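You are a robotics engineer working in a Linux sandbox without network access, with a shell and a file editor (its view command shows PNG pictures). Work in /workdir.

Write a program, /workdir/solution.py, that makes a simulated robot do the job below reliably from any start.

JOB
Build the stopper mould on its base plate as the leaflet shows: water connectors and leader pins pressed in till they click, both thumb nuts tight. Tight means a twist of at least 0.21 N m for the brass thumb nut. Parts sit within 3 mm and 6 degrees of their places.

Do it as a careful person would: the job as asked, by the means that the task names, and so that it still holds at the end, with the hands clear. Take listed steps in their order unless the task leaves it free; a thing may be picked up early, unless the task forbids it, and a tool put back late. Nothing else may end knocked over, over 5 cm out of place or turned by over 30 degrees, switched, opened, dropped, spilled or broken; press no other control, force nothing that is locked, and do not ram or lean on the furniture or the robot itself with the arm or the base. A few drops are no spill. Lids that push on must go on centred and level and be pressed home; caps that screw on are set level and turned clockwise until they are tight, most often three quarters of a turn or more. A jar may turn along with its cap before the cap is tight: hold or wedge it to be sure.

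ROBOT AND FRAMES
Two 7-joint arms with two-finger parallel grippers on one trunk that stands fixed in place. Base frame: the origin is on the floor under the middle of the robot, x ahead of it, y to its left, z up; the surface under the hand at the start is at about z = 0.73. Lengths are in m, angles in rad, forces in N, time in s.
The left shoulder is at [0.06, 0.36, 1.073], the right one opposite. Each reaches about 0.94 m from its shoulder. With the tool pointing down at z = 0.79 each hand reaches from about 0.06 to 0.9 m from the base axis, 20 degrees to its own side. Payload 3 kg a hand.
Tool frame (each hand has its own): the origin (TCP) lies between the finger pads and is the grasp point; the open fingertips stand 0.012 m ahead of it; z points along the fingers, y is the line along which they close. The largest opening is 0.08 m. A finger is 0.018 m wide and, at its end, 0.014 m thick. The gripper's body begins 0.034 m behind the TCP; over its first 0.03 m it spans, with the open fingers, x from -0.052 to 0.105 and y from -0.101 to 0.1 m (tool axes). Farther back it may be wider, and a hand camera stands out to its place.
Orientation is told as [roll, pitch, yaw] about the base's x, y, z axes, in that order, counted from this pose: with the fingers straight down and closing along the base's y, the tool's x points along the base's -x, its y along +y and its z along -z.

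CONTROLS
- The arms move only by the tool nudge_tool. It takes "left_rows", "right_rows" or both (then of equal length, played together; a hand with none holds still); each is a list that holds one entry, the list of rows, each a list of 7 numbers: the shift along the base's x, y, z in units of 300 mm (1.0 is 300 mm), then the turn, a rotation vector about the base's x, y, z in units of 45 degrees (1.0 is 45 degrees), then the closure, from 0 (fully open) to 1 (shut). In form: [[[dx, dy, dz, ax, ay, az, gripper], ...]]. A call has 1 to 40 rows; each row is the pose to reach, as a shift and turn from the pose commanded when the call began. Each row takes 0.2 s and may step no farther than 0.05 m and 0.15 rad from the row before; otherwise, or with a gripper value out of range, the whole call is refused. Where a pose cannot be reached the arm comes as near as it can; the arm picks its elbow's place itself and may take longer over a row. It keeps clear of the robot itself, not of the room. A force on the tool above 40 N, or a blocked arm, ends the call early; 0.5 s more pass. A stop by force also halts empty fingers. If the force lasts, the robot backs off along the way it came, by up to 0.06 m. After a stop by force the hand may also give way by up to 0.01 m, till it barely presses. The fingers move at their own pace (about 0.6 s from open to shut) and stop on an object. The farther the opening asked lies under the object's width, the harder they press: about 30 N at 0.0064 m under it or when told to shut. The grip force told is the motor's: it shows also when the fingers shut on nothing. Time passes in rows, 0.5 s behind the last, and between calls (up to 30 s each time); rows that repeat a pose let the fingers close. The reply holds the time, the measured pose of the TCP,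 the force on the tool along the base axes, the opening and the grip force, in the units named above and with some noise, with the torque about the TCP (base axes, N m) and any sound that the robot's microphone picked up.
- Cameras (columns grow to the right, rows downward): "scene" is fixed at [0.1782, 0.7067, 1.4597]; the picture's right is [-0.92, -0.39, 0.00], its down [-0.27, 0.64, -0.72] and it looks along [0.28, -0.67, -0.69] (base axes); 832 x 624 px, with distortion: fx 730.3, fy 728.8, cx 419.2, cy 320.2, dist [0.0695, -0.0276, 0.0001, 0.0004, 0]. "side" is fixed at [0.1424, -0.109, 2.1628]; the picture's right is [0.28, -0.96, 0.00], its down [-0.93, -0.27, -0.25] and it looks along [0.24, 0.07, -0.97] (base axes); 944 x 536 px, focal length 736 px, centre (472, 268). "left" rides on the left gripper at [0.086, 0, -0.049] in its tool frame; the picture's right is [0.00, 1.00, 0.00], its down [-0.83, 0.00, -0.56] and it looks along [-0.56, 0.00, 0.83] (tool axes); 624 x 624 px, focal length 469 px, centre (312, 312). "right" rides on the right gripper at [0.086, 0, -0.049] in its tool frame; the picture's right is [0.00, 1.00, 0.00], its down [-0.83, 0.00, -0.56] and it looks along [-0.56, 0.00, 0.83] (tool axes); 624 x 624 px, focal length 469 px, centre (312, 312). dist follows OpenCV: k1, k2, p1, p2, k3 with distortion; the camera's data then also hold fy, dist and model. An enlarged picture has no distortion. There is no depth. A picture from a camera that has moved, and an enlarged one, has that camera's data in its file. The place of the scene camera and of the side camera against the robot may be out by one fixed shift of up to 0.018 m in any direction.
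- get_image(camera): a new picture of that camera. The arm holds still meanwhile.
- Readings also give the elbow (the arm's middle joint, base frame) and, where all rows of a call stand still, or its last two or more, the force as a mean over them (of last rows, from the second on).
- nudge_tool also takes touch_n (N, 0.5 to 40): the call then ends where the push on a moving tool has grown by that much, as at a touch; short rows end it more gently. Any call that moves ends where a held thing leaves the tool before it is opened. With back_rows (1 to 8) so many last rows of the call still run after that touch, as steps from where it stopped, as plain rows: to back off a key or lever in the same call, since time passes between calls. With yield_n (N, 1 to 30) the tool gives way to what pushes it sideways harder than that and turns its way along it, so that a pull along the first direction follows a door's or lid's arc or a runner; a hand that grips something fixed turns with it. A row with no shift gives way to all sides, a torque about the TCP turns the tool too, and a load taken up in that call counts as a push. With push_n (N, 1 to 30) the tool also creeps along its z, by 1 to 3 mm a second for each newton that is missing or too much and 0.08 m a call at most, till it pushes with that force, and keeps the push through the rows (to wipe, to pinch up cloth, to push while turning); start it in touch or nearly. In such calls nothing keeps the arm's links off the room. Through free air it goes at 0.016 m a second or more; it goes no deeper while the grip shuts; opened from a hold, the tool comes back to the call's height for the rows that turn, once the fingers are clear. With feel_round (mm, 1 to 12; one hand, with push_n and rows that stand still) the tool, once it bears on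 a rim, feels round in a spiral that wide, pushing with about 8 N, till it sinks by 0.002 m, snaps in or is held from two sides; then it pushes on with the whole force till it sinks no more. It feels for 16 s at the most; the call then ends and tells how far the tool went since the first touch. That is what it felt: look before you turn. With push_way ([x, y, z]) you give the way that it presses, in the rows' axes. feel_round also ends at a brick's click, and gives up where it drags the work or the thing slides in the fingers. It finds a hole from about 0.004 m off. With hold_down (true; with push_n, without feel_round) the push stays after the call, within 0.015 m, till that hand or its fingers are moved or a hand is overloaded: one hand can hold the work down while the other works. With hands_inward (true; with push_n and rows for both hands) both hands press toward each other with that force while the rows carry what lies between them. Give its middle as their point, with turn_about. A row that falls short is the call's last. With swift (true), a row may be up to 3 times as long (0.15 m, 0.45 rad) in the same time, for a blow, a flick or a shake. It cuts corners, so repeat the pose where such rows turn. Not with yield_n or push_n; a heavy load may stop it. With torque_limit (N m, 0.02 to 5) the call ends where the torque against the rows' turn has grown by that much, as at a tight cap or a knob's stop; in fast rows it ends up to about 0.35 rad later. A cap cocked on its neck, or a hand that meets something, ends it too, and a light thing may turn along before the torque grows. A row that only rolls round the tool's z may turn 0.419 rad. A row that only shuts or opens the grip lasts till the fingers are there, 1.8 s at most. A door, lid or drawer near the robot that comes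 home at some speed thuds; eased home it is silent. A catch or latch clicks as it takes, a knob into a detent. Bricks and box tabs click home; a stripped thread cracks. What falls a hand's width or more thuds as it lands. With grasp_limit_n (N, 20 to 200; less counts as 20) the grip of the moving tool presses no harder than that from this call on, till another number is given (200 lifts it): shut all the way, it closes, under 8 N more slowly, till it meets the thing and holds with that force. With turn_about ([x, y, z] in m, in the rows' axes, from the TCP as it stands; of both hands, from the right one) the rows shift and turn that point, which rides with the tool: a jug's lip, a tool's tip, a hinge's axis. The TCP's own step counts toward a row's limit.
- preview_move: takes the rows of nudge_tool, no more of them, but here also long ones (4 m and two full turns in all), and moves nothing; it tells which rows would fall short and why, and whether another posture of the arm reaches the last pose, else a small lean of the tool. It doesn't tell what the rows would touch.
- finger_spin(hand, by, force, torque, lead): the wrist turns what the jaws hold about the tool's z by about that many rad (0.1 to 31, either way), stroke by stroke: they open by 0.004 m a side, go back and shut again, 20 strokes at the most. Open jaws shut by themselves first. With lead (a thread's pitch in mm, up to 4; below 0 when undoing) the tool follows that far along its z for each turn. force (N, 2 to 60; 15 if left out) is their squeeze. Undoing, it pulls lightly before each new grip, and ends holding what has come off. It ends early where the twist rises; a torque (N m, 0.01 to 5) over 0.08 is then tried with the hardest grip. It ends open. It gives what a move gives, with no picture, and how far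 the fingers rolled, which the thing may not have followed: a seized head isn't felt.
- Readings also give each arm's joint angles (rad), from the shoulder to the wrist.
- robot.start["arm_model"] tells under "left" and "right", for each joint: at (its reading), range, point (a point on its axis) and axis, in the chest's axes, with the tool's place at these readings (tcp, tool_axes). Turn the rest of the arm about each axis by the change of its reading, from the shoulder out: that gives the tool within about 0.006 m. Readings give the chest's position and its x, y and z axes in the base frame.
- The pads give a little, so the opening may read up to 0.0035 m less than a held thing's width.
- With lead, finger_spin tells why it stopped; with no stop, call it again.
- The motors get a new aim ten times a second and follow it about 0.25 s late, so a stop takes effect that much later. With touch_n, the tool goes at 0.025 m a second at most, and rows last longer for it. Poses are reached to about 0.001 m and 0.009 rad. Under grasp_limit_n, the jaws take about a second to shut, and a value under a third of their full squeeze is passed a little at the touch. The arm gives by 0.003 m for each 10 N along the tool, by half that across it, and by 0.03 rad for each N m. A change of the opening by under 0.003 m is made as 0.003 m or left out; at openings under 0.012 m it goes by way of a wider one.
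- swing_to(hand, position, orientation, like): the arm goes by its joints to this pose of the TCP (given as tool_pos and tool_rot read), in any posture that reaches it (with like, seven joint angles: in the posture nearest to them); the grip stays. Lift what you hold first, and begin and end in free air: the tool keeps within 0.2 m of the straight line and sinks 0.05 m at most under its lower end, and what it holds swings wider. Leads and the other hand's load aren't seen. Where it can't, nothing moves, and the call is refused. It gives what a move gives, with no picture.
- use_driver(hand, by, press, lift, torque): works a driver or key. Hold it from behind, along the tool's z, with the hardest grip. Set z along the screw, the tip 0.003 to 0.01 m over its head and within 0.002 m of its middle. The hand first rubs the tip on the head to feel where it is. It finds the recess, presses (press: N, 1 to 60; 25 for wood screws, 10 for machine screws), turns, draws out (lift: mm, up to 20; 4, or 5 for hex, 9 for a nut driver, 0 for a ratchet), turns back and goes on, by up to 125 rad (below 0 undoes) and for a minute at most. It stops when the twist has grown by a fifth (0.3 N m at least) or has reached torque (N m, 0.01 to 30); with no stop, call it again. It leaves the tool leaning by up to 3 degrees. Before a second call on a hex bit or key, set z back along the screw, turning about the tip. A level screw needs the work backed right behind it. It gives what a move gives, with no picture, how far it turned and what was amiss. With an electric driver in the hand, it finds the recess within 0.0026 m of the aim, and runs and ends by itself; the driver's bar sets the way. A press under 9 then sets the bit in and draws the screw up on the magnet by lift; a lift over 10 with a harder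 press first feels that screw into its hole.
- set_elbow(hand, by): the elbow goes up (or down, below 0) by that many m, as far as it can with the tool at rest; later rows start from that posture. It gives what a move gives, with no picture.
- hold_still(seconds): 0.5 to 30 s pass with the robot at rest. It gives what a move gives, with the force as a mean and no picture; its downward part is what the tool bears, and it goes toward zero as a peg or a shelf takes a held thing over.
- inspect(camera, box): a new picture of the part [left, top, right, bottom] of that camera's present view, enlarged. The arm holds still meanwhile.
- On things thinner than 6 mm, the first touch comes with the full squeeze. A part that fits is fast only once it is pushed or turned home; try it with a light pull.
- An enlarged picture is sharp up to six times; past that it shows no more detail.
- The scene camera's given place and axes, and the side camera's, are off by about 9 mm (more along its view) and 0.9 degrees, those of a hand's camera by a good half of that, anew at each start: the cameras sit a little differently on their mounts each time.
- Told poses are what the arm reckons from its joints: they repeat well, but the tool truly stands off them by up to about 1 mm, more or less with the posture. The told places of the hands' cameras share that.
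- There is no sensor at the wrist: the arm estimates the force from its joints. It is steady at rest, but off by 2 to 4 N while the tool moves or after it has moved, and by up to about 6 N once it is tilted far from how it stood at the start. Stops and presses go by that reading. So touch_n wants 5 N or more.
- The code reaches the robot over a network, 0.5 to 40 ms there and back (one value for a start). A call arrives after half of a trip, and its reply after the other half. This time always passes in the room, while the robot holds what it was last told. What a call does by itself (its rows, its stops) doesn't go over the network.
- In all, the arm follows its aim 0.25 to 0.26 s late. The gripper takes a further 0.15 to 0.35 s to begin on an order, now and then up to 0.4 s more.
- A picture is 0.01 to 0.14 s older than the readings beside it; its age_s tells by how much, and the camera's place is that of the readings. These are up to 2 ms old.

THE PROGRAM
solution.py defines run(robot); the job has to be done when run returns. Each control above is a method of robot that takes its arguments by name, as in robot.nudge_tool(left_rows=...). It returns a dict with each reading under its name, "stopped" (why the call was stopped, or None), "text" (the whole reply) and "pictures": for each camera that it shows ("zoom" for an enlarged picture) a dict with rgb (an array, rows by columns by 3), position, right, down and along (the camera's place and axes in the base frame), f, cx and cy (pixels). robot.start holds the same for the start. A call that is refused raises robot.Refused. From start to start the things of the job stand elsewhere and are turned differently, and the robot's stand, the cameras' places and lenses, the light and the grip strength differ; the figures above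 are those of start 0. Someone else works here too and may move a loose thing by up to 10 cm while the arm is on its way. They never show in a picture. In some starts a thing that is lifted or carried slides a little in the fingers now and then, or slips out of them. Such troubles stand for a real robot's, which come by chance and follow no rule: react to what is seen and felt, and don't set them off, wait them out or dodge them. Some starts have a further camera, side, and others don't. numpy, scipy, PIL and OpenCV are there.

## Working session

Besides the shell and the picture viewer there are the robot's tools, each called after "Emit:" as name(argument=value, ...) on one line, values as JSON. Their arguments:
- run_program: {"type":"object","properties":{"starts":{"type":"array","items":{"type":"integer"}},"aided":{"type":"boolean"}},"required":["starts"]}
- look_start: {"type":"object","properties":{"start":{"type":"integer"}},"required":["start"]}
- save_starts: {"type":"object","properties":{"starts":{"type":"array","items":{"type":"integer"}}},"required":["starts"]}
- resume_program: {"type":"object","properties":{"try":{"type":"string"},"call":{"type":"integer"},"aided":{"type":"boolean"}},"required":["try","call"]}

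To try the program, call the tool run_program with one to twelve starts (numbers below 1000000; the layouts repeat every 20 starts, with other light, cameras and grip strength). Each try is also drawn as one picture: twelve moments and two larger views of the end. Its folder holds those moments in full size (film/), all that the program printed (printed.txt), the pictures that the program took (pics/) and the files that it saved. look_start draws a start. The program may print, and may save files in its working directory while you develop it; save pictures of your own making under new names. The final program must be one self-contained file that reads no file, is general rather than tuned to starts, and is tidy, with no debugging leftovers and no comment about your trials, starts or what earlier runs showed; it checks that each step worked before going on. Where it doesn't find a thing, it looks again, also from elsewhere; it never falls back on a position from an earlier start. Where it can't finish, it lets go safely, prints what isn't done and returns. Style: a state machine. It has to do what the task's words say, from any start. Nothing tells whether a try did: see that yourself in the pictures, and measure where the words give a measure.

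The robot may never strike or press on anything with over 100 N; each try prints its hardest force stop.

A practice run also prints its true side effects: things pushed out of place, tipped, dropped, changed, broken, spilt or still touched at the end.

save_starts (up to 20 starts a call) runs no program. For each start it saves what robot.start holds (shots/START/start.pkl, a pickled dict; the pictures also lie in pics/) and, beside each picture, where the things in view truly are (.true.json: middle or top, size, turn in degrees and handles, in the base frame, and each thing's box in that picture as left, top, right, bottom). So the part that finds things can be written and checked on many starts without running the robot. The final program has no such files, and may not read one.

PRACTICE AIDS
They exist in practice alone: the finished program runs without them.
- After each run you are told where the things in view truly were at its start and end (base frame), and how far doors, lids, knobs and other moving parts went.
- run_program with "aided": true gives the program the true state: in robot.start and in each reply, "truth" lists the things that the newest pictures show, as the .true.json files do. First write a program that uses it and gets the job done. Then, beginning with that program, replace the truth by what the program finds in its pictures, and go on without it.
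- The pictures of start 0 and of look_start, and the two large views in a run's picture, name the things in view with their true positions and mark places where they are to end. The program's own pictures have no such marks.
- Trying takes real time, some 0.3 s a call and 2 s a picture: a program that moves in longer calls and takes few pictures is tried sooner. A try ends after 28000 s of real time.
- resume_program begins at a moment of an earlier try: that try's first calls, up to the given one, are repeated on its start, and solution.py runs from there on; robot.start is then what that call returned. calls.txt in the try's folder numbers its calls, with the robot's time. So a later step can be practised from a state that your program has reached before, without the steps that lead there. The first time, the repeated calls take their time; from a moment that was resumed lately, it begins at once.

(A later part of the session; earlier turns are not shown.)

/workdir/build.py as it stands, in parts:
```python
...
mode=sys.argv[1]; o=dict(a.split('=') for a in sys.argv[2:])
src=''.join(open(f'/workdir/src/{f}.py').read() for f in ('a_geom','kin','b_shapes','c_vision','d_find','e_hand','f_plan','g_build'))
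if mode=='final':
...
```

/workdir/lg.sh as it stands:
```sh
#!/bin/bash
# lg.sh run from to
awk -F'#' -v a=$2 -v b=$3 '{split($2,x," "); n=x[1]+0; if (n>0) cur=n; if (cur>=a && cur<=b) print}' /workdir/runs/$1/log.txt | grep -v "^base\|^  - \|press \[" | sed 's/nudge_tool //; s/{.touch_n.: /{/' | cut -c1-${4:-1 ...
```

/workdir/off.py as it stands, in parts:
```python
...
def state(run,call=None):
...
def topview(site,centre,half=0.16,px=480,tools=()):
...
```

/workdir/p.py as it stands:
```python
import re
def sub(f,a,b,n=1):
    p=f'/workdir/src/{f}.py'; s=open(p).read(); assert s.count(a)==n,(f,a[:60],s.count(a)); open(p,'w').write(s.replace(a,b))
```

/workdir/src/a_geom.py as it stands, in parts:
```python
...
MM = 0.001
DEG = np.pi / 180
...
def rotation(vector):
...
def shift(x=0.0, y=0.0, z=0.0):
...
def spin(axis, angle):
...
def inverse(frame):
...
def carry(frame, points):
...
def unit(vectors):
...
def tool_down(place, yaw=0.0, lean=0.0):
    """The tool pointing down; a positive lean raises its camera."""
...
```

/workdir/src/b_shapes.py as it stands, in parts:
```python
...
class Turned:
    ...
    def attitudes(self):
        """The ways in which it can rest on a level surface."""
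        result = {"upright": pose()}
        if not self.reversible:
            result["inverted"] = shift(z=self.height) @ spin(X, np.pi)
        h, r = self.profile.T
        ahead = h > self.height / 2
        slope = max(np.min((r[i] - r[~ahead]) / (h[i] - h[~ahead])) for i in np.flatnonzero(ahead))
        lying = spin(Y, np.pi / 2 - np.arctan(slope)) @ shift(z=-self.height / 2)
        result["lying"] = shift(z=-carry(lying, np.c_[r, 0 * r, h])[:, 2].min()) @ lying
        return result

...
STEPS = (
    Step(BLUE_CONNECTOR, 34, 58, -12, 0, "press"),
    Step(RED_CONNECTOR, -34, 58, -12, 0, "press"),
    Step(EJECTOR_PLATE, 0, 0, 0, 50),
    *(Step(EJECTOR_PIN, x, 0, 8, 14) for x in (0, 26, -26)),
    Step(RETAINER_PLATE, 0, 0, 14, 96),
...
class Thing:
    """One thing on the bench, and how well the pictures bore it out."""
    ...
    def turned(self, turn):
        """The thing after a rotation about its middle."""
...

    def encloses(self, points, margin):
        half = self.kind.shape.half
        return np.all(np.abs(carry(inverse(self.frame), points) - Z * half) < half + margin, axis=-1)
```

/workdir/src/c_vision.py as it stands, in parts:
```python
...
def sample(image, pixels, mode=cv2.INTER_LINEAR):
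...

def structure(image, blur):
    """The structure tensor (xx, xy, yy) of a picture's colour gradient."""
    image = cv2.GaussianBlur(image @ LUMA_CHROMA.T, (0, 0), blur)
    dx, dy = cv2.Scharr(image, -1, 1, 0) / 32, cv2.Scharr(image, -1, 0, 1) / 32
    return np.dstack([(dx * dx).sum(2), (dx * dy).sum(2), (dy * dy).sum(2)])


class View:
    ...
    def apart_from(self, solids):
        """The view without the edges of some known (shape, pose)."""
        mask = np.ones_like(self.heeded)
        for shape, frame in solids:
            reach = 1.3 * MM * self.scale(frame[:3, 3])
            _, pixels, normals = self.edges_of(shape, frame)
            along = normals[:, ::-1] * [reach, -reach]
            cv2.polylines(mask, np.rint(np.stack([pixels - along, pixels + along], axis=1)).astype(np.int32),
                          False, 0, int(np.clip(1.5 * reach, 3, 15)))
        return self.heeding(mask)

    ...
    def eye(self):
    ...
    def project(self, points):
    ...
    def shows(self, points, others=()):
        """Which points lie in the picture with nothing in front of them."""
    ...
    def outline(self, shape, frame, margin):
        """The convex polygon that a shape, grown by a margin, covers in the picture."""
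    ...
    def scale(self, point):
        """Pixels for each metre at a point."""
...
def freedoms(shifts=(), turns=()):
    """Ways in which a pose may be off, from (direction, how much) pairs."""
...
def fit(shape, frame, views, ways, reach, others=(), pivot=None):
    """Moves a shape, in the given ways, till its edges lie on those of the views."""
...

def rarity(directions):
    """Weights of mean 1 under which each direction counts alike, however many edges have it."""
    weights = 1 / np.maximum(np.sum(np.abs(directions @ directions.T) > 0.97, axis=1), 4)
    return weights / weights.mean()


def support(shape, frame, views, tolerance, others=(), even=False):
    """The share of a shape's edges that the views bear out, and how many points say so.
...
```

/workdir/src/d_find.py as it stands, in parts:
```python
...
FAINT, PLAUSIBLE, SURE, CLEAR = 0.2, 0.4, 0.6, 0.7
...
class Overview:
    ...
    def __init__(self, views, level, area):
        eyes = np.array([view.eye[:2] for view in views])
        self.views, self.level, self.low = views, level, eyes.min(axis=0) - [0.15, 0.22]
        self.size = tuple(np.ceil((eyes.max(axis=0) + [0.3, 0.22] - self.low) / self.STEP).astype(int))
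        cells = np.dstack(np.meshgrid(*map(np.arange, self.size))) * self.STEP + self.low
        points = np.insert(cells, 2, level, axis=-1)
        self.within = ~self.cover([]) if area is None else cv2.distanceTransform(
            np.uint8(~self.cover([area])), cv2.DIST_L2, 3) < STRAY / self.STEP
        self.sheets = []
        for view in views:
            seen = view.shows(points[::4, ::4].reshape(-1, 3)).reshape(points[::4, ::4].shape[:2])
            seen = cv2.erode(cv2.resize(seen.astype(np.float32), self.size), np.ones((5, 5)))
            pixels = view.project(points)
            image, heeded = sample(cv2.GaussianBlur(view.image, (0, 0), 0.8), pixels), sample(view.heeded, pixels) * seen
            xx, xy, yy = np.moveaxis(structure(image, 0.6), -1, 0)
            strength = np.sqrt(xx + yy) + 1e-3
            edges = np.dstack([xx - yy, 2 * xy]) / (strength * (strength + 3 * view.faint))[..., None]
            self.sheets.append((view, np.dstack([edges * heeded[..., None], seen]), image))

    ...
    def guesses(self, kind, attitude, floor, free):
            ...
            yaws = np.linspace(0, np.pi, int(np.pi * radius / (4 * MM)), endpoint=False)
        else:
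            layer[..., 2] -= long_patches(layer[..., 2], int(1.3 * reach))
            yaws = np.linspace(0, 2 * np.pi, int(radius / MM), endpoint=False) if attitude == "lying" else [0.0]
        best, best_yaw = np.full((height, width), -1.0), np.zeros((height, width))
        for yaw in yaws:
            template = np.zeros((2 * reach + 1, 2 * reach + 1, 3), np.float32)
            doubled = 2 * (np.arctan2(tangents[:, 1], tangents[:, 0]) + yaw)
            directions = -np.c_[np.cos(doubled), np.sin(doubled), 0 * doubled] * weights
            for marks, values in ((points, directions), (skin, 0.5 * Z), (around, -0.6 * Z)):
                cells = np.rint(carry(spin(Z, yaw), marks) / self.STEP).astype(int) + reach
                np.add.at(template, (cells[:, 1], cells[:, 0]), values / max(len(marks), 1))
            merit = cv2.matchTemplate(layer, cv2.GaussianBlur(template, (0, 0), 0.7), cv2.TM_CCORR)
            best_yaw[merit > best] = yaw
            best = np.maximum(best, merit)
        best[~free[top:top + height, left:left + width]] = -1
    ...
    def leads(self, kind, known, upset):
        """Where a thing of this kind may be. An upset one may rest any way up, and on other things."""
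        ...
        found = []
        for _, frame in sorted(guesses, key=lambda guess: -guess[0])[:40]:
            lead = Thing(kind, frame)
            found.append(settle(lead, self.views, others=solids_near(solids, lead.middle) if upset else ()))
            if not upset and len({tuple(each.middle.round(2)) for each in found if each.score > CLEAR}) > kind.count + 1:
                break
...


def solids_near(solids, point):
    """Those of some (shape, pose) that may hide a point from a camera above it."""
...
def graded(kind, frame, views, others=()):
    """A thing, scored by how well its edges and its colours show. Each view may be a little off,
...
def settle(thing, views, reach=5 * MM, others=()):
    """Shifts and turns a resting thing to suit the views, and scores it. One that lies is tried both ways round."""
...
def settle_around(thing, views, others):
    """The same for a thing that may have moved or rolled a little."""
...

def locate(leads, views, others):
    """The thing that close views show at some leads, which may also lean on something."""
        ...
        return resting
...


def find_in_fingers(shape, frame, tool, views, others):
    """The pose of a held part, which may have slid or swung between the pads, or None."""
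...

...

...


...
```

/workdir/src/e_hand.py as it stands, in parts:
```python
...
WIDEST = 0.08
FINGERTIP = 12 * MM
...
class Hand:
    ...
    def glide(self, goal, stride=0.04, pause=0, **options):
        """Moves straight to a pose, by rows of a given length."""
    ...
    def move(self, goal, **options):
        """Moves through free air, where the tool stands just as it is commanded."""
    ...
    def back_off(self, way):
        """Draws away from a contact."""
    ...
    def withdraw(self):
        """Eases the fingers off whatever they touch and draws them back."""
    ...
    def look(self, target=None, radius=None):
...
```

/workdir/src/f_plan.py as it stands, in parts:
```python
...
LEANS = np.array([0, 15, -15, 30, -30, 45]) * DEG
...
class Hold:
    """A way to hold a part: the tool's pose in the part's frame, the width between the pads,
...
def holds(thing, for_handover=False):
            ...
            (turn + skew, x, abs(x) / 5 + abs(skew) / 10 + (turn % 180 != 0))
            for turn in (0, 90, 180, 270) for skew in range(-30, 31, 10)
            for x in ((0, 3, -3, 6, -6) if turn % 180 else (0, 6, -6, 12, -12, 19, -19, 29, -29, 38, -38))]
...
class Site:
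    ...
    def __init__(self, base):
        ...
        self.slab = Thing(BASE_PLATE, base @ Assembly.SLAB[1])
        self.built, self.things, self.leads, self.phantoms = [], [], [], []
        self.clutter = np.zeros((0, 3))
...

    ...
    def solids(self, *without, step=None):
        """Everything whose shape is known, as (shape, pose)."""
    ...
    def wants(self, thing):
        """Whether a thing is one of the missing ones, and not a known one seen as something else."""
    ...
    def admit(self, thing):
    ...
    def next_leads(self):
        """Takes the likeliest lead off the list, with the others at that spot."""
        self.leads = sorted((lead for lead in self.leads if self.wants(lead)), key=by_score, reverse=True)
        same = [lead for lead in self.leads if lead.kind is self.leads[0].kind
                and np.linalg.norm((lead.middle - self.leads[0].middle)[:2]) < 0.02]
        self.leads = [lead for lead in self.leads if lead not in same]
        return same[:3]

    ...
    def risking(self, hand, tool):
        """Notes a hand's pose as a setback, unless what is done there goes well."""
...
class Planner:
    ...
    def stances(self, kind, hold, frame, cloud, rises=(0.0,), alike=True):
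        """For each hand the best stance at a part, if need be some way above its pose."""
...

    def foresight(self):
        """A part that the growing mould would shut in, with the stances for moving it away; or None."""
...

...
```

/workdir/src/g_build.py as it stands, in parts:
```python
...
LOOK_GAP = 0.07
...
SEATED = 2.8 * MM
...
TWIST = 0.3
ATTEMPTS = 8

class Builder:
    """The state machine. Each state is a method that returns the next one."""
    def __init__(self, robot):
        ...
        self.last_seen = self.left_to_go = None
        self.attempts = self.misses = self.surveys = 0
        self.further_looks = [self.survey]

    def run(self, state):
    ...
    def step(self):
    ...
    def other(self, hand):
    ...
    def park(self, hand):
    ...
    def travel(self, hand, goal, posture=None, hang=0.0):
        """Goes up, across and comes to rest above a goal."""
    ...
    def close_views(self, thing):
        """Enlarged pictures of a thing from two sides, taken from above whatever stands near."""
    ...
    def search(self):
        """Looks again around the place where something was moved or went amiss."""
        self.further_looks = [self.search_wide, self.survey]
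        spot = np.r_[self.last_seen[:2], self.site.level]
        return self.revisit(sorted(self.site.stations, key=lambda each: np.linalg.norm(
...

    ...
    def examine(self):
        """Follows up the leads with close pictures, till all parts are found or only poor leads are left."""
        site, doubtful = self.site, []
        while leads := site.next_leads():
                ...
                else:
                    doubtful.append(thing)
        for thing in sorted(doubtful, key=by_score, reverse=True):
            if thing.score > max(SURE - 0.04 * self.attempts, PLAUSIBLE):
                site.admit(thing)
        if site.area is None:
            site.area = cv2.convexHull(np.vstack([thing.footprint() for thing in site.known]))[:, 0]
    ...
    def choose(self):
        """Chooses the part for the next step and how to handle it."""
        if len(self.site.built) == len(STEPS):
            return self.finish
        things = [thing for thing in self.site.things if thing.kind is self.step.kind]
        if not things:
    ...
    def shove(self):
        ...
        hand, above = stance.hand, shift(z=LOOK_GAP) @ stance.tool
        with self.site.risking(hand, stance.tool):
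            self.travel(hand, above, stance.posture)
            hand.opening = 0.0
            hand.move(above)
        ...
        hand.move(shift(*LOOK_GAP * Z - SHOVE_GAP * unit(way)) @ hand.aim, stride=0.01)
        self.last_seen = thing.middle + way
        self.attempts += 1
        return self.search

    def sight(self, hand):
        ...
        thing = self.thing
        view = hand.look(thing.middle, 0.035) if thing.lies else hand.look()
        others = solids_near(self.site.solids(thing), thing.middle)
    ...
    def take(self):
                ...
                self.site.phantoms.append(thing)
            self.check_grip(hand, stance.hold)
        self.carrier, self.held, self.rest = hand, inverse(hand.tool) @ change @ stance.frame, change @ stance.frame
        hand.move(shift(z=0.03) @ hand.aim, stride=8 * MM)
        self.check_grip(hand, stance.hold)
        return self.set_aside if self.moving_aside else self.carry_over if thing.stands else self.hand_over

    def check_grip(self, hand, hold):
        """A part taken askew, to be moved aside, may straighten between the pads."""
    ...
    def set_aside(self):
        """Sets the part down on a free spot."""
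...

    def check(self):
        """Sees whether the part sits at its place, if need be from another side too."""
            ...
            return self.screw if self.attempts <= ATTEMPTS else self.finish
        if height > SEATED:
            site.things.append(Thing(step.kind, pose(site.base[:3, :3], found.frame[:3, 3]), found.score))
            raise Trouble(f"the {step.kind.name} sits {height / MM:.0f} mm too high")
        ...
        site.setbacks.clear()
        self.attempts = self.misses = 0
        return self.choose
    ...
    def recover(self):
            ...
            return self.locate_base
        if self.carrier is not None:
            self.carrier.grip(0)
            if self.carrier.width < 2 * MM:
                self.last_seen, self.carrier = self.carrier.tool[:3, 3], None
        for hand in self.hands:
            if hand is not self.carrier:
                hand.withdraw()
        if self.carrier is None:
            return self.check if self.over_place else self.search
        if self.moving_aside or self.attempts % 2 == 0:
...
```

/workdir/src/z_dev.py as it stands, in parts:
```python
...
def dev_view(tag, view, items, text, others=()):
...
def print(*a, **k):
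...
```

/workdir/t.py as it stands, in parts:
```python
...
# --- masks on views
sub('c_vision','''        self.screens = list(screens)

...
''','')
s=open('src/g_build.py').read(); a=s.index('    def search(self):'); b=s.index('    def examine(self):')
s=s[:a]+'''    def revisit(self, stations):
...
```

```bash
cd /workdir && cat > /tmp/pa.py <<'E'
exec(open('p.py').read())
# --- vision
sub('c_vision','''        """The view without the edges of some known (shape, pose)."""
        mask = np.ones_like(self.heeded)
        for shape, frame in solids:
            reach = 1.3 * MM * self.scale(frame[:3, 3])
''','''        """The view without the edges of some known (shape, pose), and without all of the round ones."""
        mask = np.ones_like(self.heeded)
        for shape, frame in solids:
            if isinstance(shape, Turned):
                cv2.fillConvexPoly(mask, np.rint(self.outline(shape, frame, 0)).astype(np.int32), 0)
            reach = 1.3 * MM * self.scale(frame[:3, 3])
''')
sub('c_vision','''def structure(image, blur):''','''def bearings(tensor, faint):
    """The directions of the edges in a structure tensor, as vectors at twice their angle, of length up to 1."""
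    xx, xy, yy = np.moveaxis(tensor, -1, 0)
    strength = np.sqrt(xx + yy) + 1e-3
    return np.dstack([yy - xx, -2 * xy]) / (strength * (strength + faint))[..., None]


def structure(image, blur):''')
sub('d_find','''            xx, xy, yy = np.moveaxis(structure(image, 0.6), -1, 0)
            strength = np.sqrt(xx + yy) + 1e-3
            edges = np.dstack([xx - yy, 2 * xy]) / (strength * (strength + 3 * view.faint))[..., None]
            self.sheets.append((view, np.dstack([edges * heeded[..., None], seen]), image))''','''            edges = bearings(structure(image, 0.6), 3 * view.faint) * heeded[..., None]
            self.sheets.append((view, np.dstack([edges, seen]), image))''')
sub('d_find','directions = -np.c_[','directions = np.c_[')
sub('c_vision','''def rarity(directions):''','''def promise(shape, frames, views, blur, others=()):
    """How well, roughly, the views' edges suit each of many like poses of a shape."""
    merits = np.zeros(len(frames))
    for view in views:
        edges = shape.edges(carry(inverse(frames[0]), view.eye))
        edges = edges[view.shows(carry(frames[0], edges[:, :3]), others)]
        if len(edges):
            edges = edges[::len(edges) // 150 + 1]
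            start, end = (view.project(points @ frames[:, :3, :3].transpose(0, 2, 1) + frames[:, None, :3, 3])
                          for points in (edges[:, :3], edges[:, :3] + 1e-4 * edges[:, 3:]))
            x, y = np.moveaxis(unit(end - start), -1, 0)
            found = sample(cv2.GaussianBlur(bearings(view.tensor, view.faint), (0, 0), blur * view.scale(frames[0, :3, 3])), start)
            merits += (found[..., 0] * (x * x - y * y) + found[..., 1] * 2 * x * y) @ rarity(edges[:, 3:]) ** 0.5 / len(edges)
    return merits


def rarity(directions):''')
s=open('src/d_find.py').read()
a=s.index('def locate('); b=s.index('def find_in_fingers(')
s=s[:a]+'''def leaning_poses(thing, views, others):
    """Poses at which a thing may lean on something, from ever finer samples round the most promising ones."""
    shape = thing.kind.shape
    tilt = min(15 * MM / shape.half.max(), 0.3)
    spread = np.array([9 * MM] * 3 + [tilt, tilt, tilt * isinstance(shape, Block)])
    samples = np.random.default_rng(0).normal(size=(4000, 6))
    samples[0] = 0
    frames = thing.frame[None]
    for fineness in (1, 0.4, 0.16):
        twists, motions = samples * spread * fineness, np.tile(np.eye(4), (len(samples), 1, 1))
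        motions[:, :3, :3] = Rotation.from_rotvec(twists[:, 3:]).as_matrix()
        motions[:, :3, 3] = twists[:, :3] + Z * shape.half - motions[:, :3, :3] @ (Z * shape.half)
        frames = frames[np.arange(len(samples)) % len(frames)] @ motions
        frames = frames[np.argsort(-promise(shape, frames, views, (0.3 + 1.5 * fineness) * MM, others))[:20]]
    return frames[::4]


def locate(leads, views, others):
    """The thing that close views show at some leads, which may also lean on something."""
    resting = max((settle_around(lead, views, others) for lead in leads), key=by_score)
    if resting.score > CLEAR or len(views) < 2:
        return resting
    kind, shape = resting.kind, resting.kind.shape
    ways = freedoms([(axis, 2 * MM) for axis in (X, Y, Z)], [(axis, 3 * MM / shape.half.max()) for axis in (X, Y, Z)])
    starts = [lead.turned(rotation(Z * half)) for lead in leads for half in (0, np.pi)[:1 + lead.lies]]
    frames = [fit(shape, frame, views, ways, 3 * MM, others, Thing(kind, frame).middle)
              for start in starts for frame in leaning_poses(start, views, others)]
    leaning = graded(kind, max(frames, key=lambda frame: support(shape, frame, views, 0.6 * MM, others, even=True)[0]), views, others)
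    return leaning if leaning.score > resting.score + 0.1 else resting


'''+s[b:]
open('src/d_find.py','w').write(s)
sub('d_find','''        for _, frame in sorted(guesses, key=lambda guess: -guess[0])[:40]:
            lead = Thing(kind, frame)
            found.append(settle(lead, self.views, others=solids_near(solids, lead.middle) if upset else ()))
''','''        for merit, frame in sorted(guesses, key=lambda guess: -guess[0])[:40]:
            lead = Thing(kind, frame)
            lead = settle(lead, self.views, others=solids_near(solids, lead.middle) if upset else ())
            found.append(Thing(kind, lead.frame, (lead.score + merit) / 2) if upset else lead)
''')
sub('b_shapes','''        if not self.reversible:
            result["inverted"] = shift(z=self.height) @ spin(X, np.pi)
        h, r = self.profile.T
''','''        h, r = self.profile.T
        if not self.reversible and self.height < 15 * r[-1]:
            result["inverted"] = shift(z=self.height) @ spin(X, np.pi)
''')
# --- site
sub('f_plan','''self.built, self.things, self.leads, self.phantoms = [], [], [], []''','''self.built, self.things, self.leads, self.blanks, self.phantoms = [], [], [], [], []''')
sub('f_plan','''        """Takes the likeliest lead off the list, with the others at that spot."""
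        self.leads = sorted((lead for lead in self.leads if self.wants(lead)), key=by_score, reverse=True)
        same = [lead for lead in self.leads if lead.kind is self.leads[0].kind
                and np.linalg.norm((lead.middle - self.leads[0].middle)[:2]) < 0.02]
''','''        """Takes the likeliest lead off the list, with the others at that spot. Spots that drew a blank come later."""
        self.leads = sorted((lead for lead in self.leads if self.wants(lead)),
                            key=lambda lead: -lead.score * 0.6 ** sum(map(lead.matches, self.blanks)))
        same = [lead for lead in self.leads if lead.matches(self.leads[0])]
''')
sub('b_shapes','''    def encloses(self, points, margin):''','''    def matches(self, other):
        """Whether another is of the same kind, and at about the same spot."""
        return self.kind is other.kind and np.linalg.norm((self.middle - other.middle)[:2]) < 0.02

    def encloses(self, points, margin):''')
sub('g_build','''                    doubtful.append(thing)
''','''                    doubtful.append(thing)
                    site.blanks += leads[:1] * int(thing.score < SURE)
''')
sub('f_plan','''    def foresight(self):''','''    def tapping(self, thing, step):
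        """The best stance from which shut fingers press on the high end of a plate cocked on its guides, or None."""
        shape, cloud = thing.kind.shape, self.site.cloud()
        spots = np.array([(x, y, 0) for x in np.linspace(-1, 1, 7) for y in (-1, 0, 1)]) * (shape.half - 9 * MM) + Z * shape.height
        heights = carry(thing.frame, spots)[:, 2]
        found = []
        for spot, height in itertools.compress(zip(spots, heights), heights > heights.mean()):
            for quarter, lean in itertools.product(range(4), LEANS[LEANS >= 0]):
                tool = tool_down(spot + Z * 9 * MM * np.sin(lean), quarter * np.pi / 2, lean) @ shift(z=-FINGERTIP)
                cost = (heights.max() - height) / MM + abs(spot[1]) / (10 * MM) + lean / (12 * DEG)
                found += self.stances(thing.kind, Hold(tool, 0.0, cost, 0.0), self.site.base @ step.place, cloud, alike=False).values()
        return min(found, key=lambda stance: stance.cost + stance.hold.cost, default=None)

    def foresight(self):''')
# --- builder
sub('g_build','''    def check(self):''','''    def tap(self):
        """Presses down the high end of a plate that is cocked on its guides."""
        stance, hand = self.placing, self.placing.hand
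        above = shift(z=self.left_to_go + 0.03) @ stance.tool
        self.travel(hand, above, stance.posture)
        hand.opening = 0.0
        hand.move(above)
        with self.site.risking(hand, stance.tool):
            hand.glide(shift(z=-8 * MM) @ stance.tool, stride=4 * MM, touch_n=20)
        hand.back_off(Z * LOOK_GAP)
        return self.check

    def check(self):''')
sub('g_build','''        if height > SEATED:
            site.things.append(''','''        cocked = isinstance(step.kind.shape, Block) and SEATED < height < (step.mouth - step.z - 6) * MM
        if cocked and self.attempts < ATTEMPTS / 2 and (stance := self.planner.tapping(found, step)):
            self.placing, self.left_to_go, self.over_place = stance, height, True
            self.attempts += 1
            return self.tap
        if height > SEATED:
            site.things.append(''')
sub('g_build','''        with self.site.risking(hand, stance.tool):
            hand.glide(shift(z=-8 * MM) @ stance.tool, stride=4 * MM, touch_n=20)
''','''        hand.glide(shift(z=-8 * MM) @ stance.tool, stride=4 * MM, touch_n=20)
        self.site.setbacks.append((hand, stance.tool))
''')
sub('g_build','''            self.check_grip(hand, stance.hold)
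        self.carrier, self.held, self.rest = hand, inverse(hand.tool) @ change @ stance.frame, change @ stance.frame
        hand.move(shift(z=0.03) @ hand.aim, stride=8 * MM)
        self.check_grip(hand, stance.hold)
''','''            self.check_grip(hand, stance.hold)
            self.held, self.rest = inverse(hand.tool) @ change @ stance.frame, change @ stance.frame
            hand.move(shift(z=0.03) @ hand.aim, stride=5 * MM, touch_n=20)
        self.carrier = hand
        self.check_grip(hand, stance.hold)
''')
sub('g_build','''        try:
            if self.carrier is not None:
                self.set_aside()
            for hand in self.hands:
                self.park(hand)
        except (Trouble, self.robot.Refused) as trouble:
            print(f"finish: {trouble}")
''','''        if self.carrier is not None:
            with contextlib.suppress(Trouble, self.robot.Refused):
                self.set_aside()
        for hand in sorted(self.hands, key=lambda each: each.tool[2, 3]):
            with contextlib.suppress(Trouble, self.robot.Refused):
                if hand is self.carrier:
                    hand.withdraw()
                self.park(hand)
''')
E
python3 /tmp/pa.py; python3 /tmp/a.py | grep -v upright; grep -h -A8 "take 11" runs/018_start0/log.txt | cut -c1-100
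cat > fixup.py <<'E'


_run = Builder.run
def brun(self, state):
    if self.site is not None:
        self.site.__dict__.setdefault("blanks", [])
        self.planner.__dict__.setdefault("accessible", [])
    _run(self, state)
Builder.run = brun
E
ls runs/021_start7/state_022* runs/021_start3/state_023* runs/021_start5/state_027*
```

```text
021_start3 243 3 66 2.6657187938690186
   1 0.43 lying 0.0 [ 594.5  -179.89  734.38] 0.35 [0.08 0.24 0.  ]
   2 0.36 lying 0.0 [ 593.   -193.39  734.38] 0.23 [0.68 2.93 0.  ]
   4 0.32 lying 0.0 [ 713.   -119.89  734.38] 0.48 [-1.59 -1.    0.  ]
021_start3 270 8 65 5.761730432510376
   0 0.41 lying 0.0 [ 593.4  -179.91  734.38] 0.31 [0.96 0.43 0.  ]
   1 0.40 lying 0.0 [642.9  630.09 734.38] 0.12 [0.89 3.35 0.  ]
   2 0.36 lying 0.0 [ 591.9  -193.41  734.38] 0.21 [0.73 3.03 0.  ]
   3 0.35 lying 0.0 [ 713.4  -119.91  734.38] 0.36 [ 1.16 -0.91  0.  ]
   4 0.27 lying 0.0 [ 714.9  -133.41  734.38] 0.20 [-0.19  0.49  0.  ]
   5 0.27 lying 0.0 [ 714.9  -145.41  734.38] 0.12 [-1.69 -2.73  0.  ]
   6 0.26 lying 0.0 [591.9  630.09 734.38] 0.15 [2.03 3.22 0.  ]
021_start5 283 3 73 2.6935746669769287
   2 0.33 lying 0.0 [755.69 -73.98 734.4 ] 0.18 [-1.61 -1.37  0.  ]
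   3 0.31 lying 0.0 [758.69 -60.48 734.4 ] 0.13 [-0.08  0.    0.  ]
   5 0.31 lying 0.016 [745.19 -96.48 750.4 ] 0.19 [1.19 3.28 0.  ]
   7 0.29 lying 0.0 [751.19 -85.98 734.4 ] 0.23 [ 1.51 -2.02  0.  ]
021_start5 305 8 74 5.603586435317993
   3 0.34 lying 0.0 [756.05 -73.06 734.4 ] 0.22 [ 1.84 -0.57  0.  ]
   4 0.34 lying 0.0 [519.05 682.94 734.4 ] 0.12 [0.06 0.02 0.  ]
   5 0.33 lying 0.0 [519.05 670.94 734.4 ] 0.27 [-0.22 -0.16  0.  ]
   6 0.33 lying 0.0 [759.05 -61.06 734.4 ] 0.13 [2.65 0.77 0.  ]
== #436 take 11 silver core plate left>left aside=False
    #440 take: score 0.92 edges 0.92 moved [0.07 0.53 0.  ] turn 0.1
    #442 t=754 nudge_tool left {'touch_n': 8} z=0.7458 F=[-0.1, -0.9, -1.1] w=0.065 g=0.0  
    #443 t=755 nudge_tool left {} z=0.7458 F=[-0.9, -1.3, -1.3] w=0.0559 g=29.9  
  - #444 carry_over
    #447 t=764 nudge_tool left {'touch_n': 8} z=0.8781 F=[0.1, 0.8, -5.7] w=0.0559 g=30.0  
  - #447 insert
    #448 held: score 0.84 shift [-0.54  0.08  0.67] turn [ 0.33 -0.42  0.13]
    #450 t=771 nudge_tool left {'touch_n': 10} z=0.8121 F=[-0.9, 0.3, -4.4] w=0.0559 g=29.9  
runs/021_start3/state_0234_recover.pkl
runs/021_start3/state_0237_search.pkl
runs/021_start5/state_0276_recover.pkl
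runs/021_start5/state_0279_search.pkl
runs/021_start7/state_0220_carry_over.pkl
runs/021_start7/state_0223_insert.pkl
runs/021_start7/state_0226_let_go.pkl
runs/021_start7/state_0228_check.pkl
```

```bash
cd /workdir && python3 build.py dev stop=4 resume=runs/021_start7/state_0228_check.pkl extra=fixup.py
```

```text
2375 lines
```

Emit:
resume_program(try="021_start7", call=228, aided=true)

```text
start 7: the program ran to its end; ended at 453 s after 32 calls; force stops 0; side effects: none; picture: runs/022_start7/film.png
truly, at the start (base frame, m): black ejector plate middle [0.465, 0.219, 0.737], turned -95.0 degrees; red retainer plate middle [0.569, 0.237, 0.735], turned -102.0 degrees; silver core plate middle [0.753, 0.316, 0.739], turned -3.0 degrees; blue clamp plate middle [0.695, 0.471, 0.735], turned 170.0 degrees; ejector pin middle [0.74, -0.167, 0.779], turned -90.0 degrees; copper core middle [0.577, -0.189, 0.747], turned -115.0 degrees; ejector pin middle [0.74, -0.212, 0.779], turned -90.0 degrees; copper core middle [0.454, -0.107, 0.747], turned -48.0 degrees; ejector pin middle [0.74, -0.257, 0.779], turned -90.0 degrees; copper core middle [0.478, -0.263, 0.747], turned 120.0 degrees; yellow return spring middle [0.461, -0.043, 0.742], turned -142.0 degrees; green riser block middle [0.461, 0.342, 0.755], turned 110.0 degrees; yellow return spring middle [0.546, -0.25, 0.742], turned -40.0 degrees; green riser block middle [0.74, 0.015, 0.755], turned 153.0 degrees; black leader pin middle [0.63, -0.43, 0.738], turned 87.0 degrees; brass thumb nut middle [0.772, -0.382, 0.744], turned -7.0 degrees
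truly, at the end (base frame, m): black ejector plate middle [0.61, 0.01, 0.753], turned -90.0 degrees; red retainer plate middle [0.569, 0.237, 0.735], turned -102.0 degrees; silver core plate middle [0.753, 0.316, 0.739], turned -3.0 degrees; blue clamp plate middle [0.695, 0.471, 0.735], turned 170.0 degrees; ejector pin middle [0.74, -0.167, 0.779], turned -90.0 degrees; copper core middle [0.577, -0.189, 0.747], turned -115.0 degrees; ejector pin middle [0.74, -0.212, 0.779], turned -90.0 degrees; copper core middle [0.454, -0.107, 0.747], turned -48.0 degrees; ejector pin middle [0.61, 0.01, 0.798], turned -50.0 degrees; copper core middle [0.478, -0.263, 0.747], turned 120.0 degrees; yellow return spring middle [0.461, -0.043, 0.742], turned -142.0 degrees; green riser block middle [0.461, 0.342, 0.755], turned 110.0 degrees; yellow return spring middle [0.546, -0.25, 0.742], turned -40.0 degrees; green riser block middle [0.74, 0.015, 0.755], turned 153.0 degrees; black leader pin middle [0.63, -0.43, 0.738], turned 87.0 degrees; brass thumb nut middle [0.772, -0.382, 0.744], turned -7.0 degrees
```

```bash
cd /workdir && cut -c1-150 runs/022_start7/log.txt | head -16; python3 build.py dev stop=6 resume=runs/021_start3/state_0237_search.pkl extra=fixup.py
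```

```text
  - #228 check
    #229 check: score 0.79 shift [-0.02 -0.5   4.91] tilt 3.7 base [-0.01 -0.74 -0.27]
    #233 check: score 0.60 shift [ 0.05 -0.03  4.32] tilt 3.8 base [-0.4   0.16  0.23]
    #236 check: score 0.57 shift [-0.17 -0.24  4.94] tilt 3.2 base [-0.38  0.09 -0.11]
  - #236 tap
    #240 t=417 nudge_tool right {} z=0.8109 F=[0.9, 1.1, 0.9] w=0.0 g=33.7  
    #241 t=420 nudge_tool right {'touch_n': 20} z=0.7753 F=[-0.3, 0.5, -0.3] w=0.0 g=33.8 TOUCH 
  - #242 check
    #243 check: score 0.94 shift [0.14 0.03 0.15] tilt 0.8 base [ 0.06  0.27 -0.07]
== #243 take 3 ejector pin right>right aside=False
    #246 t=429 nudge_tool right {} z=0.8865 F=[0.8, 0.1, -0.7] w=0.036 g=0.0  
    #247 take: score 0.84 edges 0.84 moved [0.34 0.34 0.  ] turn 0.0
    #249 t=433 nudge_tool right {'touch_n': 8} z=0.8166 F=[-1.5, 0.2, 0.2] w=0.0161 g=0.0  
    #250 t=434 nudge_tool right {} z=0.8167 F=[-1.5, 0.1, 0.1] w=0.007 g=43.8  
    #251 t=436 nudge_tool right {'touch_n': 20} z=0.8465 F=[0.8, 1.9, -0.7] w=0.007 g=44.2  
  - #251 carry_over
2375 lines
```

Emit:
resume_program(try="021_start3", call=237, aided=true)

```text
start 3: the program ran to its end; ended at 2126 s after 970 calls; force stops 0; side effects: none; picture: runs/023_start3/film.png
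truly, at the start (base frame, m): black ejector plate middle [0.384, 0.329, 0.737], turned -92.0 degrees; red retainer plate middle [0.481, 0.297, 0.735], turned 105.0 degrees; silver core plate middle [0.576, 0.347, 0.739], turned -86.0 degrees; blue clamp plate middle [0.736, 0.406, 0.735], turned -93.0 degrees; ejector pin middle [0.64, -0.117, 0.779], turned -90.0 degrees; copper core middle [0.402, -0.049, 0.747], turned -162.0 degrees; ejector pin middle [0.64, -0.162, 0.779], turned -90.0 degrees; copper core middle [0.678, -0.232, 0.747], turned 46.0 degrees; ejector pin middle [0.64, -0.207, 0.779], turned -90.0 degrees; copper core middle [0.413, -0.124, 0.747], turned -166.0 degrees; yellow return spring middle [0.617, 0.165, 0.742], turned 94.0 degrees; green riser block middle [0.445, 0.456, 0.755], turned -108.0 degrees; yellow return spring middle [0.379, 0.004, 0.742], turned -170.0 degrees; green riser block middle [0.374, 0.127, 0.755], turned 6.0 degrees; black leader pin middle [0.362, -0.342, 0.738], turned -175.0 degrees; brass thumb nut middle [0.662, 0.065, 0.744], turned -167.0 degrees
truly, at the end (base frame, m): black ejector plate middle [0.51, 0.06, 0.753], turned -90.0 degrees; red retainer plate middle [0.481, 0.297, 0.735], turned 105.0 degrees; silver core plate middle [0.576, 0.347, 0.739], turned -86.0 degrees; blue clamp plate middle [0.736, 0.406, 0.735], turned -93.0 degrees; ejector pin middle [0.742, -0.129, 0.736], turned -59.0 degrees; copper core middle [0.402, -0.049, 0.747], turned -162.0 degrees; ejector pin middle [0.589, -0.183, 0.736], turned -2.0 degrees; copper core middle [0.671, -0.006, 0.747], turned 66.0 degrees; ejector pin middle [0.51, 0.06, 0.798], turned -70.0 degrees; copper core middle [0.413, -0.124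, 0.747], turned -166.0 degrees; yellow return spring middle [0.617, 0.165, 0.742], turned 94.0 degrees; green riser block middle [0.445, 0.456, 0.755], turned -108.0 degrees; yellow return spring middle [0.379, 0.004, 0.742], turned -170.0 degrees; green riser block middle [0.374, 0.127, 0.755], turned 6.0 degrees; black leader pin middle [0.362, -0.342, 0.738], turned -175.0 degrees; brass thumb nut middle [0.673, 0.233, 0.744], turned -106.0 degrees
#266 take: the ejector pin is not where it was
#367 take: the left hand does not hold the ejector pin as it should
#625 take: the right hand does not hold the ejector pin as it should
#746 choose: no ejector pin is to be seen
#886 choose: no ejector pin is to be seen
#928 take: the ejector pin is not where it was
#972 take: the ejector pin is not where it was
#1021 take: the ejector pin is not where it was
#1080 take: the ejector pin is not where it was
#1206 shove: there is no way to take the ejector pin
#1207 Not done: ejector pin, ejector pin, red retainer plate, return spring, return spring, riser block, riser block, silver core plate, leader pin, leader
```

```bash
cd /workdir && ./lg.sh 023_start3 237 372 130 | grep -v ":0\..*:0\." | head -60
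```

```text
    #248 exam: ejector pin lead 1.00 score 0.05 at [ 639.31 -120.09  777.79] rise 1.00 moved [-1.38 -2.12  0.  ]
    #252 exam: ejector pin lead 0.46 score 0.56 at [ 713.82 -126.4   734.38] rise -0.04 moved [ 2.01 -5.67  0.  ]
    #256 exam: ejector pin lead 0.38 score 0.67 at [ 592.81 -185.08  734.38] rise -0.04 moved [-2.15 -5.21  0.  ]
    #262 exam: ejector pin lead 0.29 score 0.22 at [442.11  78.1  771.51] rise 0.91 moved [-10.63   1.78 -17.28]
== #262 take 3 ejector pin right>right aside=False
    #266 take: score 0.21 edges 0.21 moved [-4.44 -5.41  0.  ] turn 0.0
take: the ejector pin is not where it was
    #279 exam: ejector pin lead 1.00 score 0.38 at [ 638.92 -181.18  759.31] rise 0.97 moved [ -1.6  -18.8  -18.49]
    #283 exam: ejector pin lead 1.00 score 0.62 at [ 592.79 -185.48  734.38] rise -0.04 moved [-0.02 -0.4   0.  ]
    #287 exam: ejector pin lead 0.28 score 0.30 at [ 650.3  -479.83  734.38] rise -0.04 moved [-4.08  0.5   0.  ]
    #291 exam: ejector pin lead 0.27 score 0.29 at [ 650.31 -450.65  734.38] rise -0.04 moved [-4.15  7.79  0.  ]
    #295 exam: ejector pin lead 0.27 score 0.32 at [ 549.57 -484.49  759.55] rise 0.95 moved [-13.48  18.82 -13.24]
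    #316 exam: ejector pin lead 0.29 score 0.22 at [836.7  194.34 734.38] rise -0.04 moved [4.94 0.21 0.  ]
    #321 exam: ejector pin lead 0.48 score 0.56 at [ 713.86 -126.57  734.38] rise -0.04 moved [ 1.81 -5.72  0.  ]
    #326 exam: ejector pin lead 0.28 score 0.28 at [805.41 172.14 772.79] rise 1.00 moved [-5.84  0.07  0.  ]
    #330 exam: ejector pin lead 0.28 score 0.24 at [856.42 198.29 734.38] rise -0.04 moved [-3.06  4.85  0.  ]
    #335 exam: ejector pin lead 0.25 score 0.17 at [ 410.49 -107.69  772.79] rise 1.00 moved [-1.03 -2.9   0.  ]
== #335 take 3 ejector pin right>right aside=False
    #338 take: score 0.87 edges 0.87 moved [-0.2  -0.06  0.  ] turn 0.0
    #340 t=591 right {8} z=0.8158 F=[-1.4, -0.4, 0.2] w=0.0162 g=0.0  
    #341 t=592 right {} z=0.8157 F=[-1.3, -0.4, 0.1] w=0.0073 g=28.9  
    #342 t=594 right {20} z=0.8457 F=[0.5, 1.7, -3.2] w=0.0073 g=29.5  
    #345 t=606 right {8} z=0.8552 F=[-1.2, 0.5, 1.9] w=0.0073 g=28.8  
    #346 held: near 0.71 far 0.71 [0.7  0.28] shift [ 0.7   0.02 -0.07] turn 0.3
    #348 t=610 right {10} z=0.8345 F=[-0.2, -0.4, 4.4] w=0.0073 g=28.6  
    short -0.1
    #349 t=611 right {} z=0.8336 F=[0.0, -0.2, 2.3] w=0.0163 g=0.1  
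    #351 check: score 0.88 shift [-0.1   0.07  0.31] tilt 0.2 base [ 0.25 -0.16  0.1 ]
== #351 take 4 ejector pin right>right aside=True
    #355 take: score 0.83 edges 0.83 moved [-0.38  0.    0.  ] turn 179.1
== #355 take 4 ejector pin right>right aside=True
    #359 take: score 0.88 edges 0.88 moved [0.22 0.06 0.  ] turn 178.8
== #359 take 4 ejector pin left>left aside=True
    #364 take: score 0.84 edges 0.85 moved [ 0.12 -0.12  0.  ] turn 0.4
    #366 t=654 left {8} z=0.748 F=[-1.0, -0.3, 4.1] w=0.08 g=0.5  
    #367 t=656 left {} z=0.7531 F=[-1.0, -0.6, 10.3] w=0.0 g=22.6  
take: the left hand does not hold the ejector pin as it should
    #368 t=658 left {} z=0.7533 F=[-1.4, 0.1, -0.3] w=0.0079 g=0.0  
```

```bash
cd /workdir && R=runs/023_start3; python3 mont.py v/m1.png 3 500 $R/dev_0252_exam.jpg $R/dev_0256_exam.jpg $R/dev_0266_take.jpg $R/dev_0355_take.jpg $R/dev_0359_take.jpg $R/dev_0364_take.jpg
```

```text
(no output)
```

View /workdir/v/m1.png

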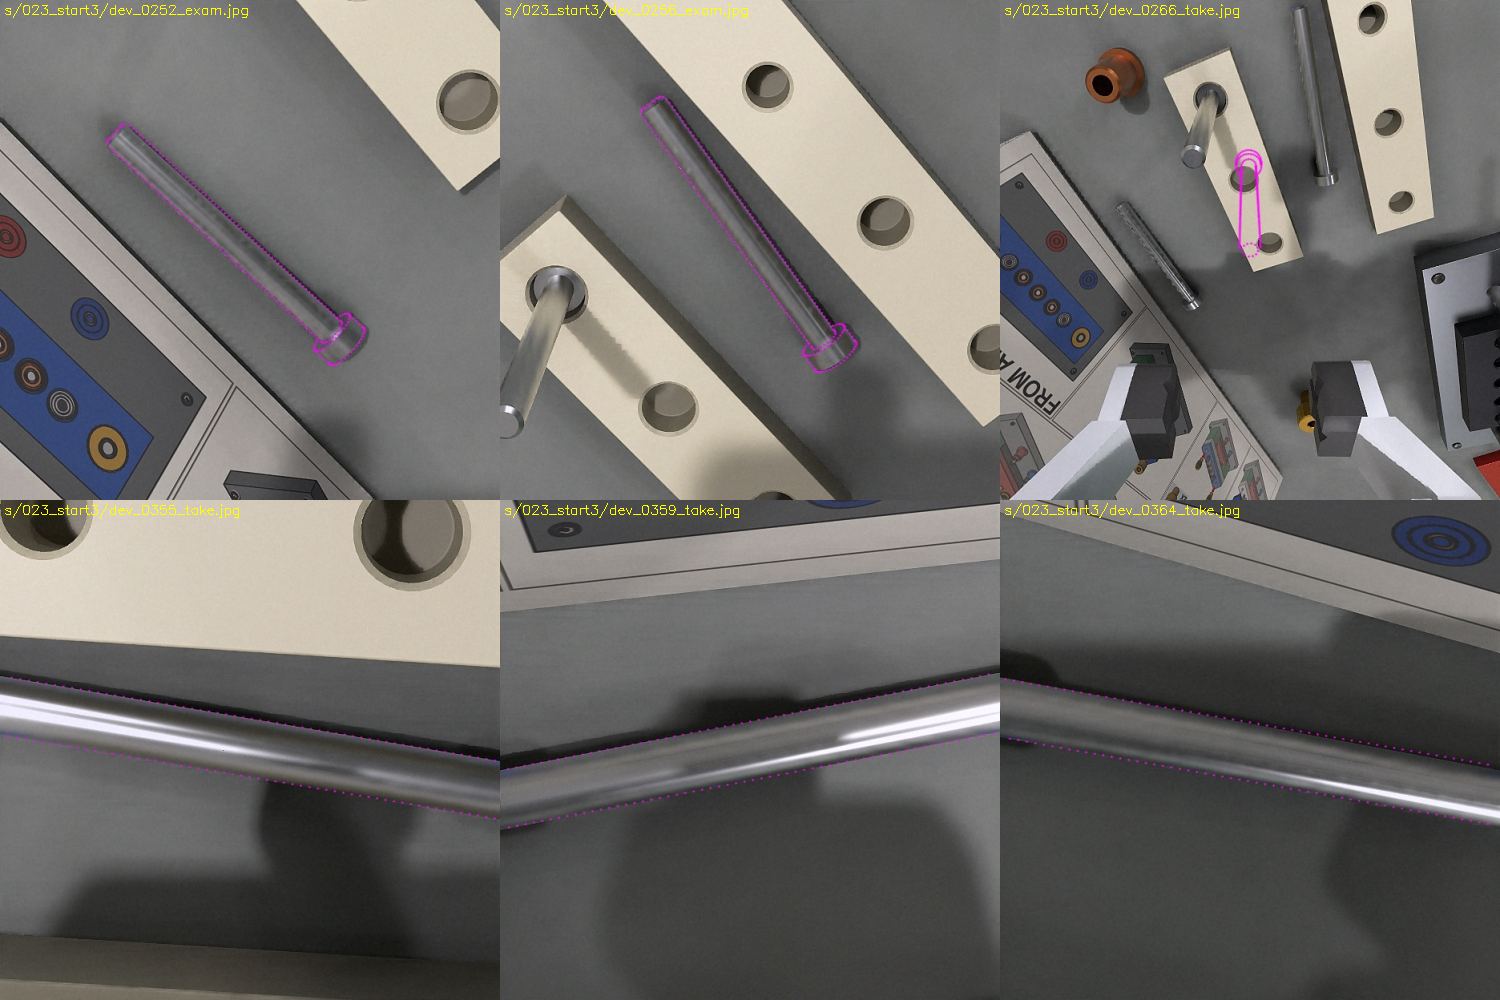

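```bash
cd /workdir && cat > /tmp/b.py <<'E'
exec(open('off.py').read())
b=state('023_start3',359); t=b.thing; h=b.taking.hold
print(h.width,h.cost,h.slack,h.tool)
cv2.imwrite('v/m1.png',topview(b.site,t.middle,0.2,600,[(b.taking.tool,h.opening)]))
E
python3 /tmp/b.py
```

```text
0.06946590947142825 5.100000000000001 0.004 [[-0.51  0.04  0.86 -0.01]
 [-0.85 -0.17 -0.49  0.01]
 [ 0.13 -0.98  0.12  0.03]
 [ 0.    0.    0.    1.  ]]
```

View /workdir/v/m1.png

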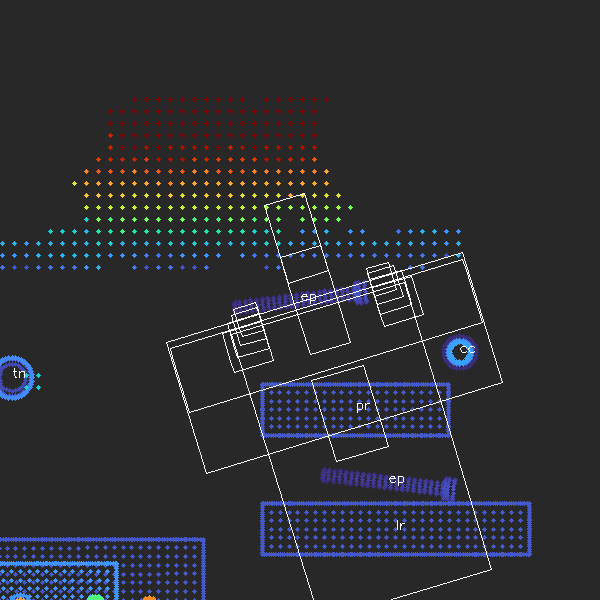

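```bash
cd /workdir && cat > /tmp/pa.py <<'E'
exec(open('p.py').read())
sub('f_plan','''            for turn in (0, 90, 180, 270) for skew in range(-30, 31, 10)''','''            for turn in range(0, 360, 90 if shape.height < WIDEST else 180) for skew in range(-30, 31, 10)''')
sub('g_build','''hand.look(thing.middle, 0.035) if thing.lies''','''hand.look(thing.middle, thing.kind.shape.half.max() + 0.015) if thing.lies''')
s=open('src/g_build.py').read()
a=s.index('        site, doubtful = self.site, []'); b=s.index('        if site.area is None:')
s=s[:a]+'''        site, poor = self.site, []
        while leads := site.next_leads():
            if poor.count(leads[0].kind) < 3 + self.attempts / 2:
                others = solids_near(site.solids(), leads[0].middle)
                views = [view.apart_from(others) for view in self.close_views(leads[0])]
                thing = locate(leads, views, others)
                dev_view("exam", views[0], [(thing.kind.shape, thing.frame)], f"{thing.kind.name} lead {leads[0].score:.2f} score {thing.score:.2f} at {thing.middle * 1e3} rise {thing.frame[2, 2]:.2f} moved {(thing.middle - leads[0].middle) * 1e3}") if views else None  # DEV
                if thing.score > CLEAR:
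                    site.admit(thing)
                else:
                    poor.append(thing.kind)
                    self.candidates.append(thing)
                    site.blanks += leads[:1] * int(thing.score < PLAUSIBLE)
        needed = SURE if self.further_looks else max(SURE - 0.04 * (self.attempts + 1), PLAUSIBLE)
        for thing in sorted(self.candidates, key=by_score, reverse=True):
            if thing.score > needed:
                site.admit(thing)
'''+s[b:]
open('src/g_build.py','w').write(s)
sub('g_build','''        self.further_looks = [self.search_wide, self.survey]
''','''        self.further_looks, self.candidates = [self.search_wide, self.survey], []
''')
sub('g_build','''        self.attempts = self.misses = self.surveys = 0
        self.further_looks = [self.survey]
''','''        self.attempts = self.choices = self.misses = self.surveys = 0
        self.further_looks, self.candidates = [self.survey], []
''')
sub('g_build','''        if len(self.site.built) == len(STEPS):
            return self.finish
''','''        self.choices += 1
        if len(self.site.built) == len(STEPS) or self.choices > 2 * ATTEMPTS:
            return self.finish
''')
sub('g_build','''self.attempts = self.misses = 0''','''self.attempts = self.choices = self.misses = 0''')
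sub('g_build','''ATTEMPTS = 8''','''ATTEMPTS = 10''')
sub('g_build','''        self.last_seen = thing.middle + way
        self.attempts += 1
''','''        self.last_seen = thing.middle + way
''')
E
python3 /tmp/pa.py; sed -i 's/        self.planner.__dict__.setdefault("accessible", \[\])/&; self.__dict__.setdefault("choices", 0); self.__dict__.setdefault("candidates", [])/' fixup.py; python3 build.py dev stop=6 resume=runs/021_start3/state_0237_search.pkl extra=fixup.py
```

```text
2377 lines
```

Emit:
resume_program(try="021_start3", call=237, aided=true)

```text
start 3: the program ran to its end; ended at 1950 s after 876 calls; force stops 0; side effects: none; picture: runs/024_start3/film.png
truly, at the start (base frame, m): black ejector plate middle [0.384, 0.329, 0.737], turned -92.0 degrees; red retainer plate middle [0.481, 0.297, 0.735], turned 105.0 degrees; silver core plate middle [0.576, 0.347, 0.739], turned -86.0 degrees; blue clamp plate middle [0.736, 0.406, 0.735], turned -93.0 degrees; ejector pin middle [0.64, -0.117, 0.779], turned -90.0 degrees; copper core middle [0.402, -0.049, 0.747], turned -162.0 degrees; ejector pin middle [0.64, -0.162, 0.779], turned -90.0 degrees; copper core middle [0.678, -0.232, 0.747], turned 46.0 degrees; ejector pin middle [0.64, -0.207, 0.779], turned -90.0 degrees; copper core middle [0.413, -0.124, 0.747], turned -166.0 degrees; yellow return spring middle [0.617, 0.165, 0.742], turned 94.0 degrees; green riser block middle [0.445, 0.456, 0.755], turned -108.0 degrees; yellow return spring middle [0.379, 0.004, 0.742], turned -170.0 degrees; green riser block middle [0.374, 0.127, 0.755], turned 6.0 degrees; black leader pin middle [0.362, -0.342, 0.738], turned -175.0 degrees; brass thumb nut middle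 [0.662, 0.065, 0.744], turned -167.0 degrees
truly, at the end (base frame, m): black ejector plate middle [0.51, 0.06, 0.753], turned -90.0 degrees; red retainer plate middle [0.481, 0.297, 0.735], turned 105.0 degrees; silver core plate middle [0.576, 0.347, 0.739], turned -86.0 degrees; blue clamp plate middle [0.736, 0.406, 0.735], turned -93.0 degrees; ejector pin middle [0.51, 0.034, 0.798], turned 11.0 degrees; copper core middle [0.402, -0.049, 0.747], turned -162.0 degrees; ejector pin middle [0.51, 0.085, 0.798], turned -30.0 degrees; copper core middle [0.673, 0.233, 0.747], turned 51.0 degrees; ejector pin middle [0.51, 0.06, 0.798], turned -71.0 degrees; copper core middle [0.413, -0.124, 0.747], turned -166.0 degrees; yellow return spring middle [0.617, 0.165, 0.742], turned 94.0 degrees; green riser block middle [0.445, 0.456, 0.755], turned -108.0 degrees; yellow return spring middle [0.379, 0.004, 0.742], turned -170.0 degrees; green riser block middle [0.374, 0.127, 0.755], turned 6.0 degrees; black leader pin middle [0.362, -0.342, 0.738], turned -175.0 degrees; brass thumb nut middle [0.662, 0.065, 0.744], turned -167.0 degrees
#300 take: the ejector pin is not where it was
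```

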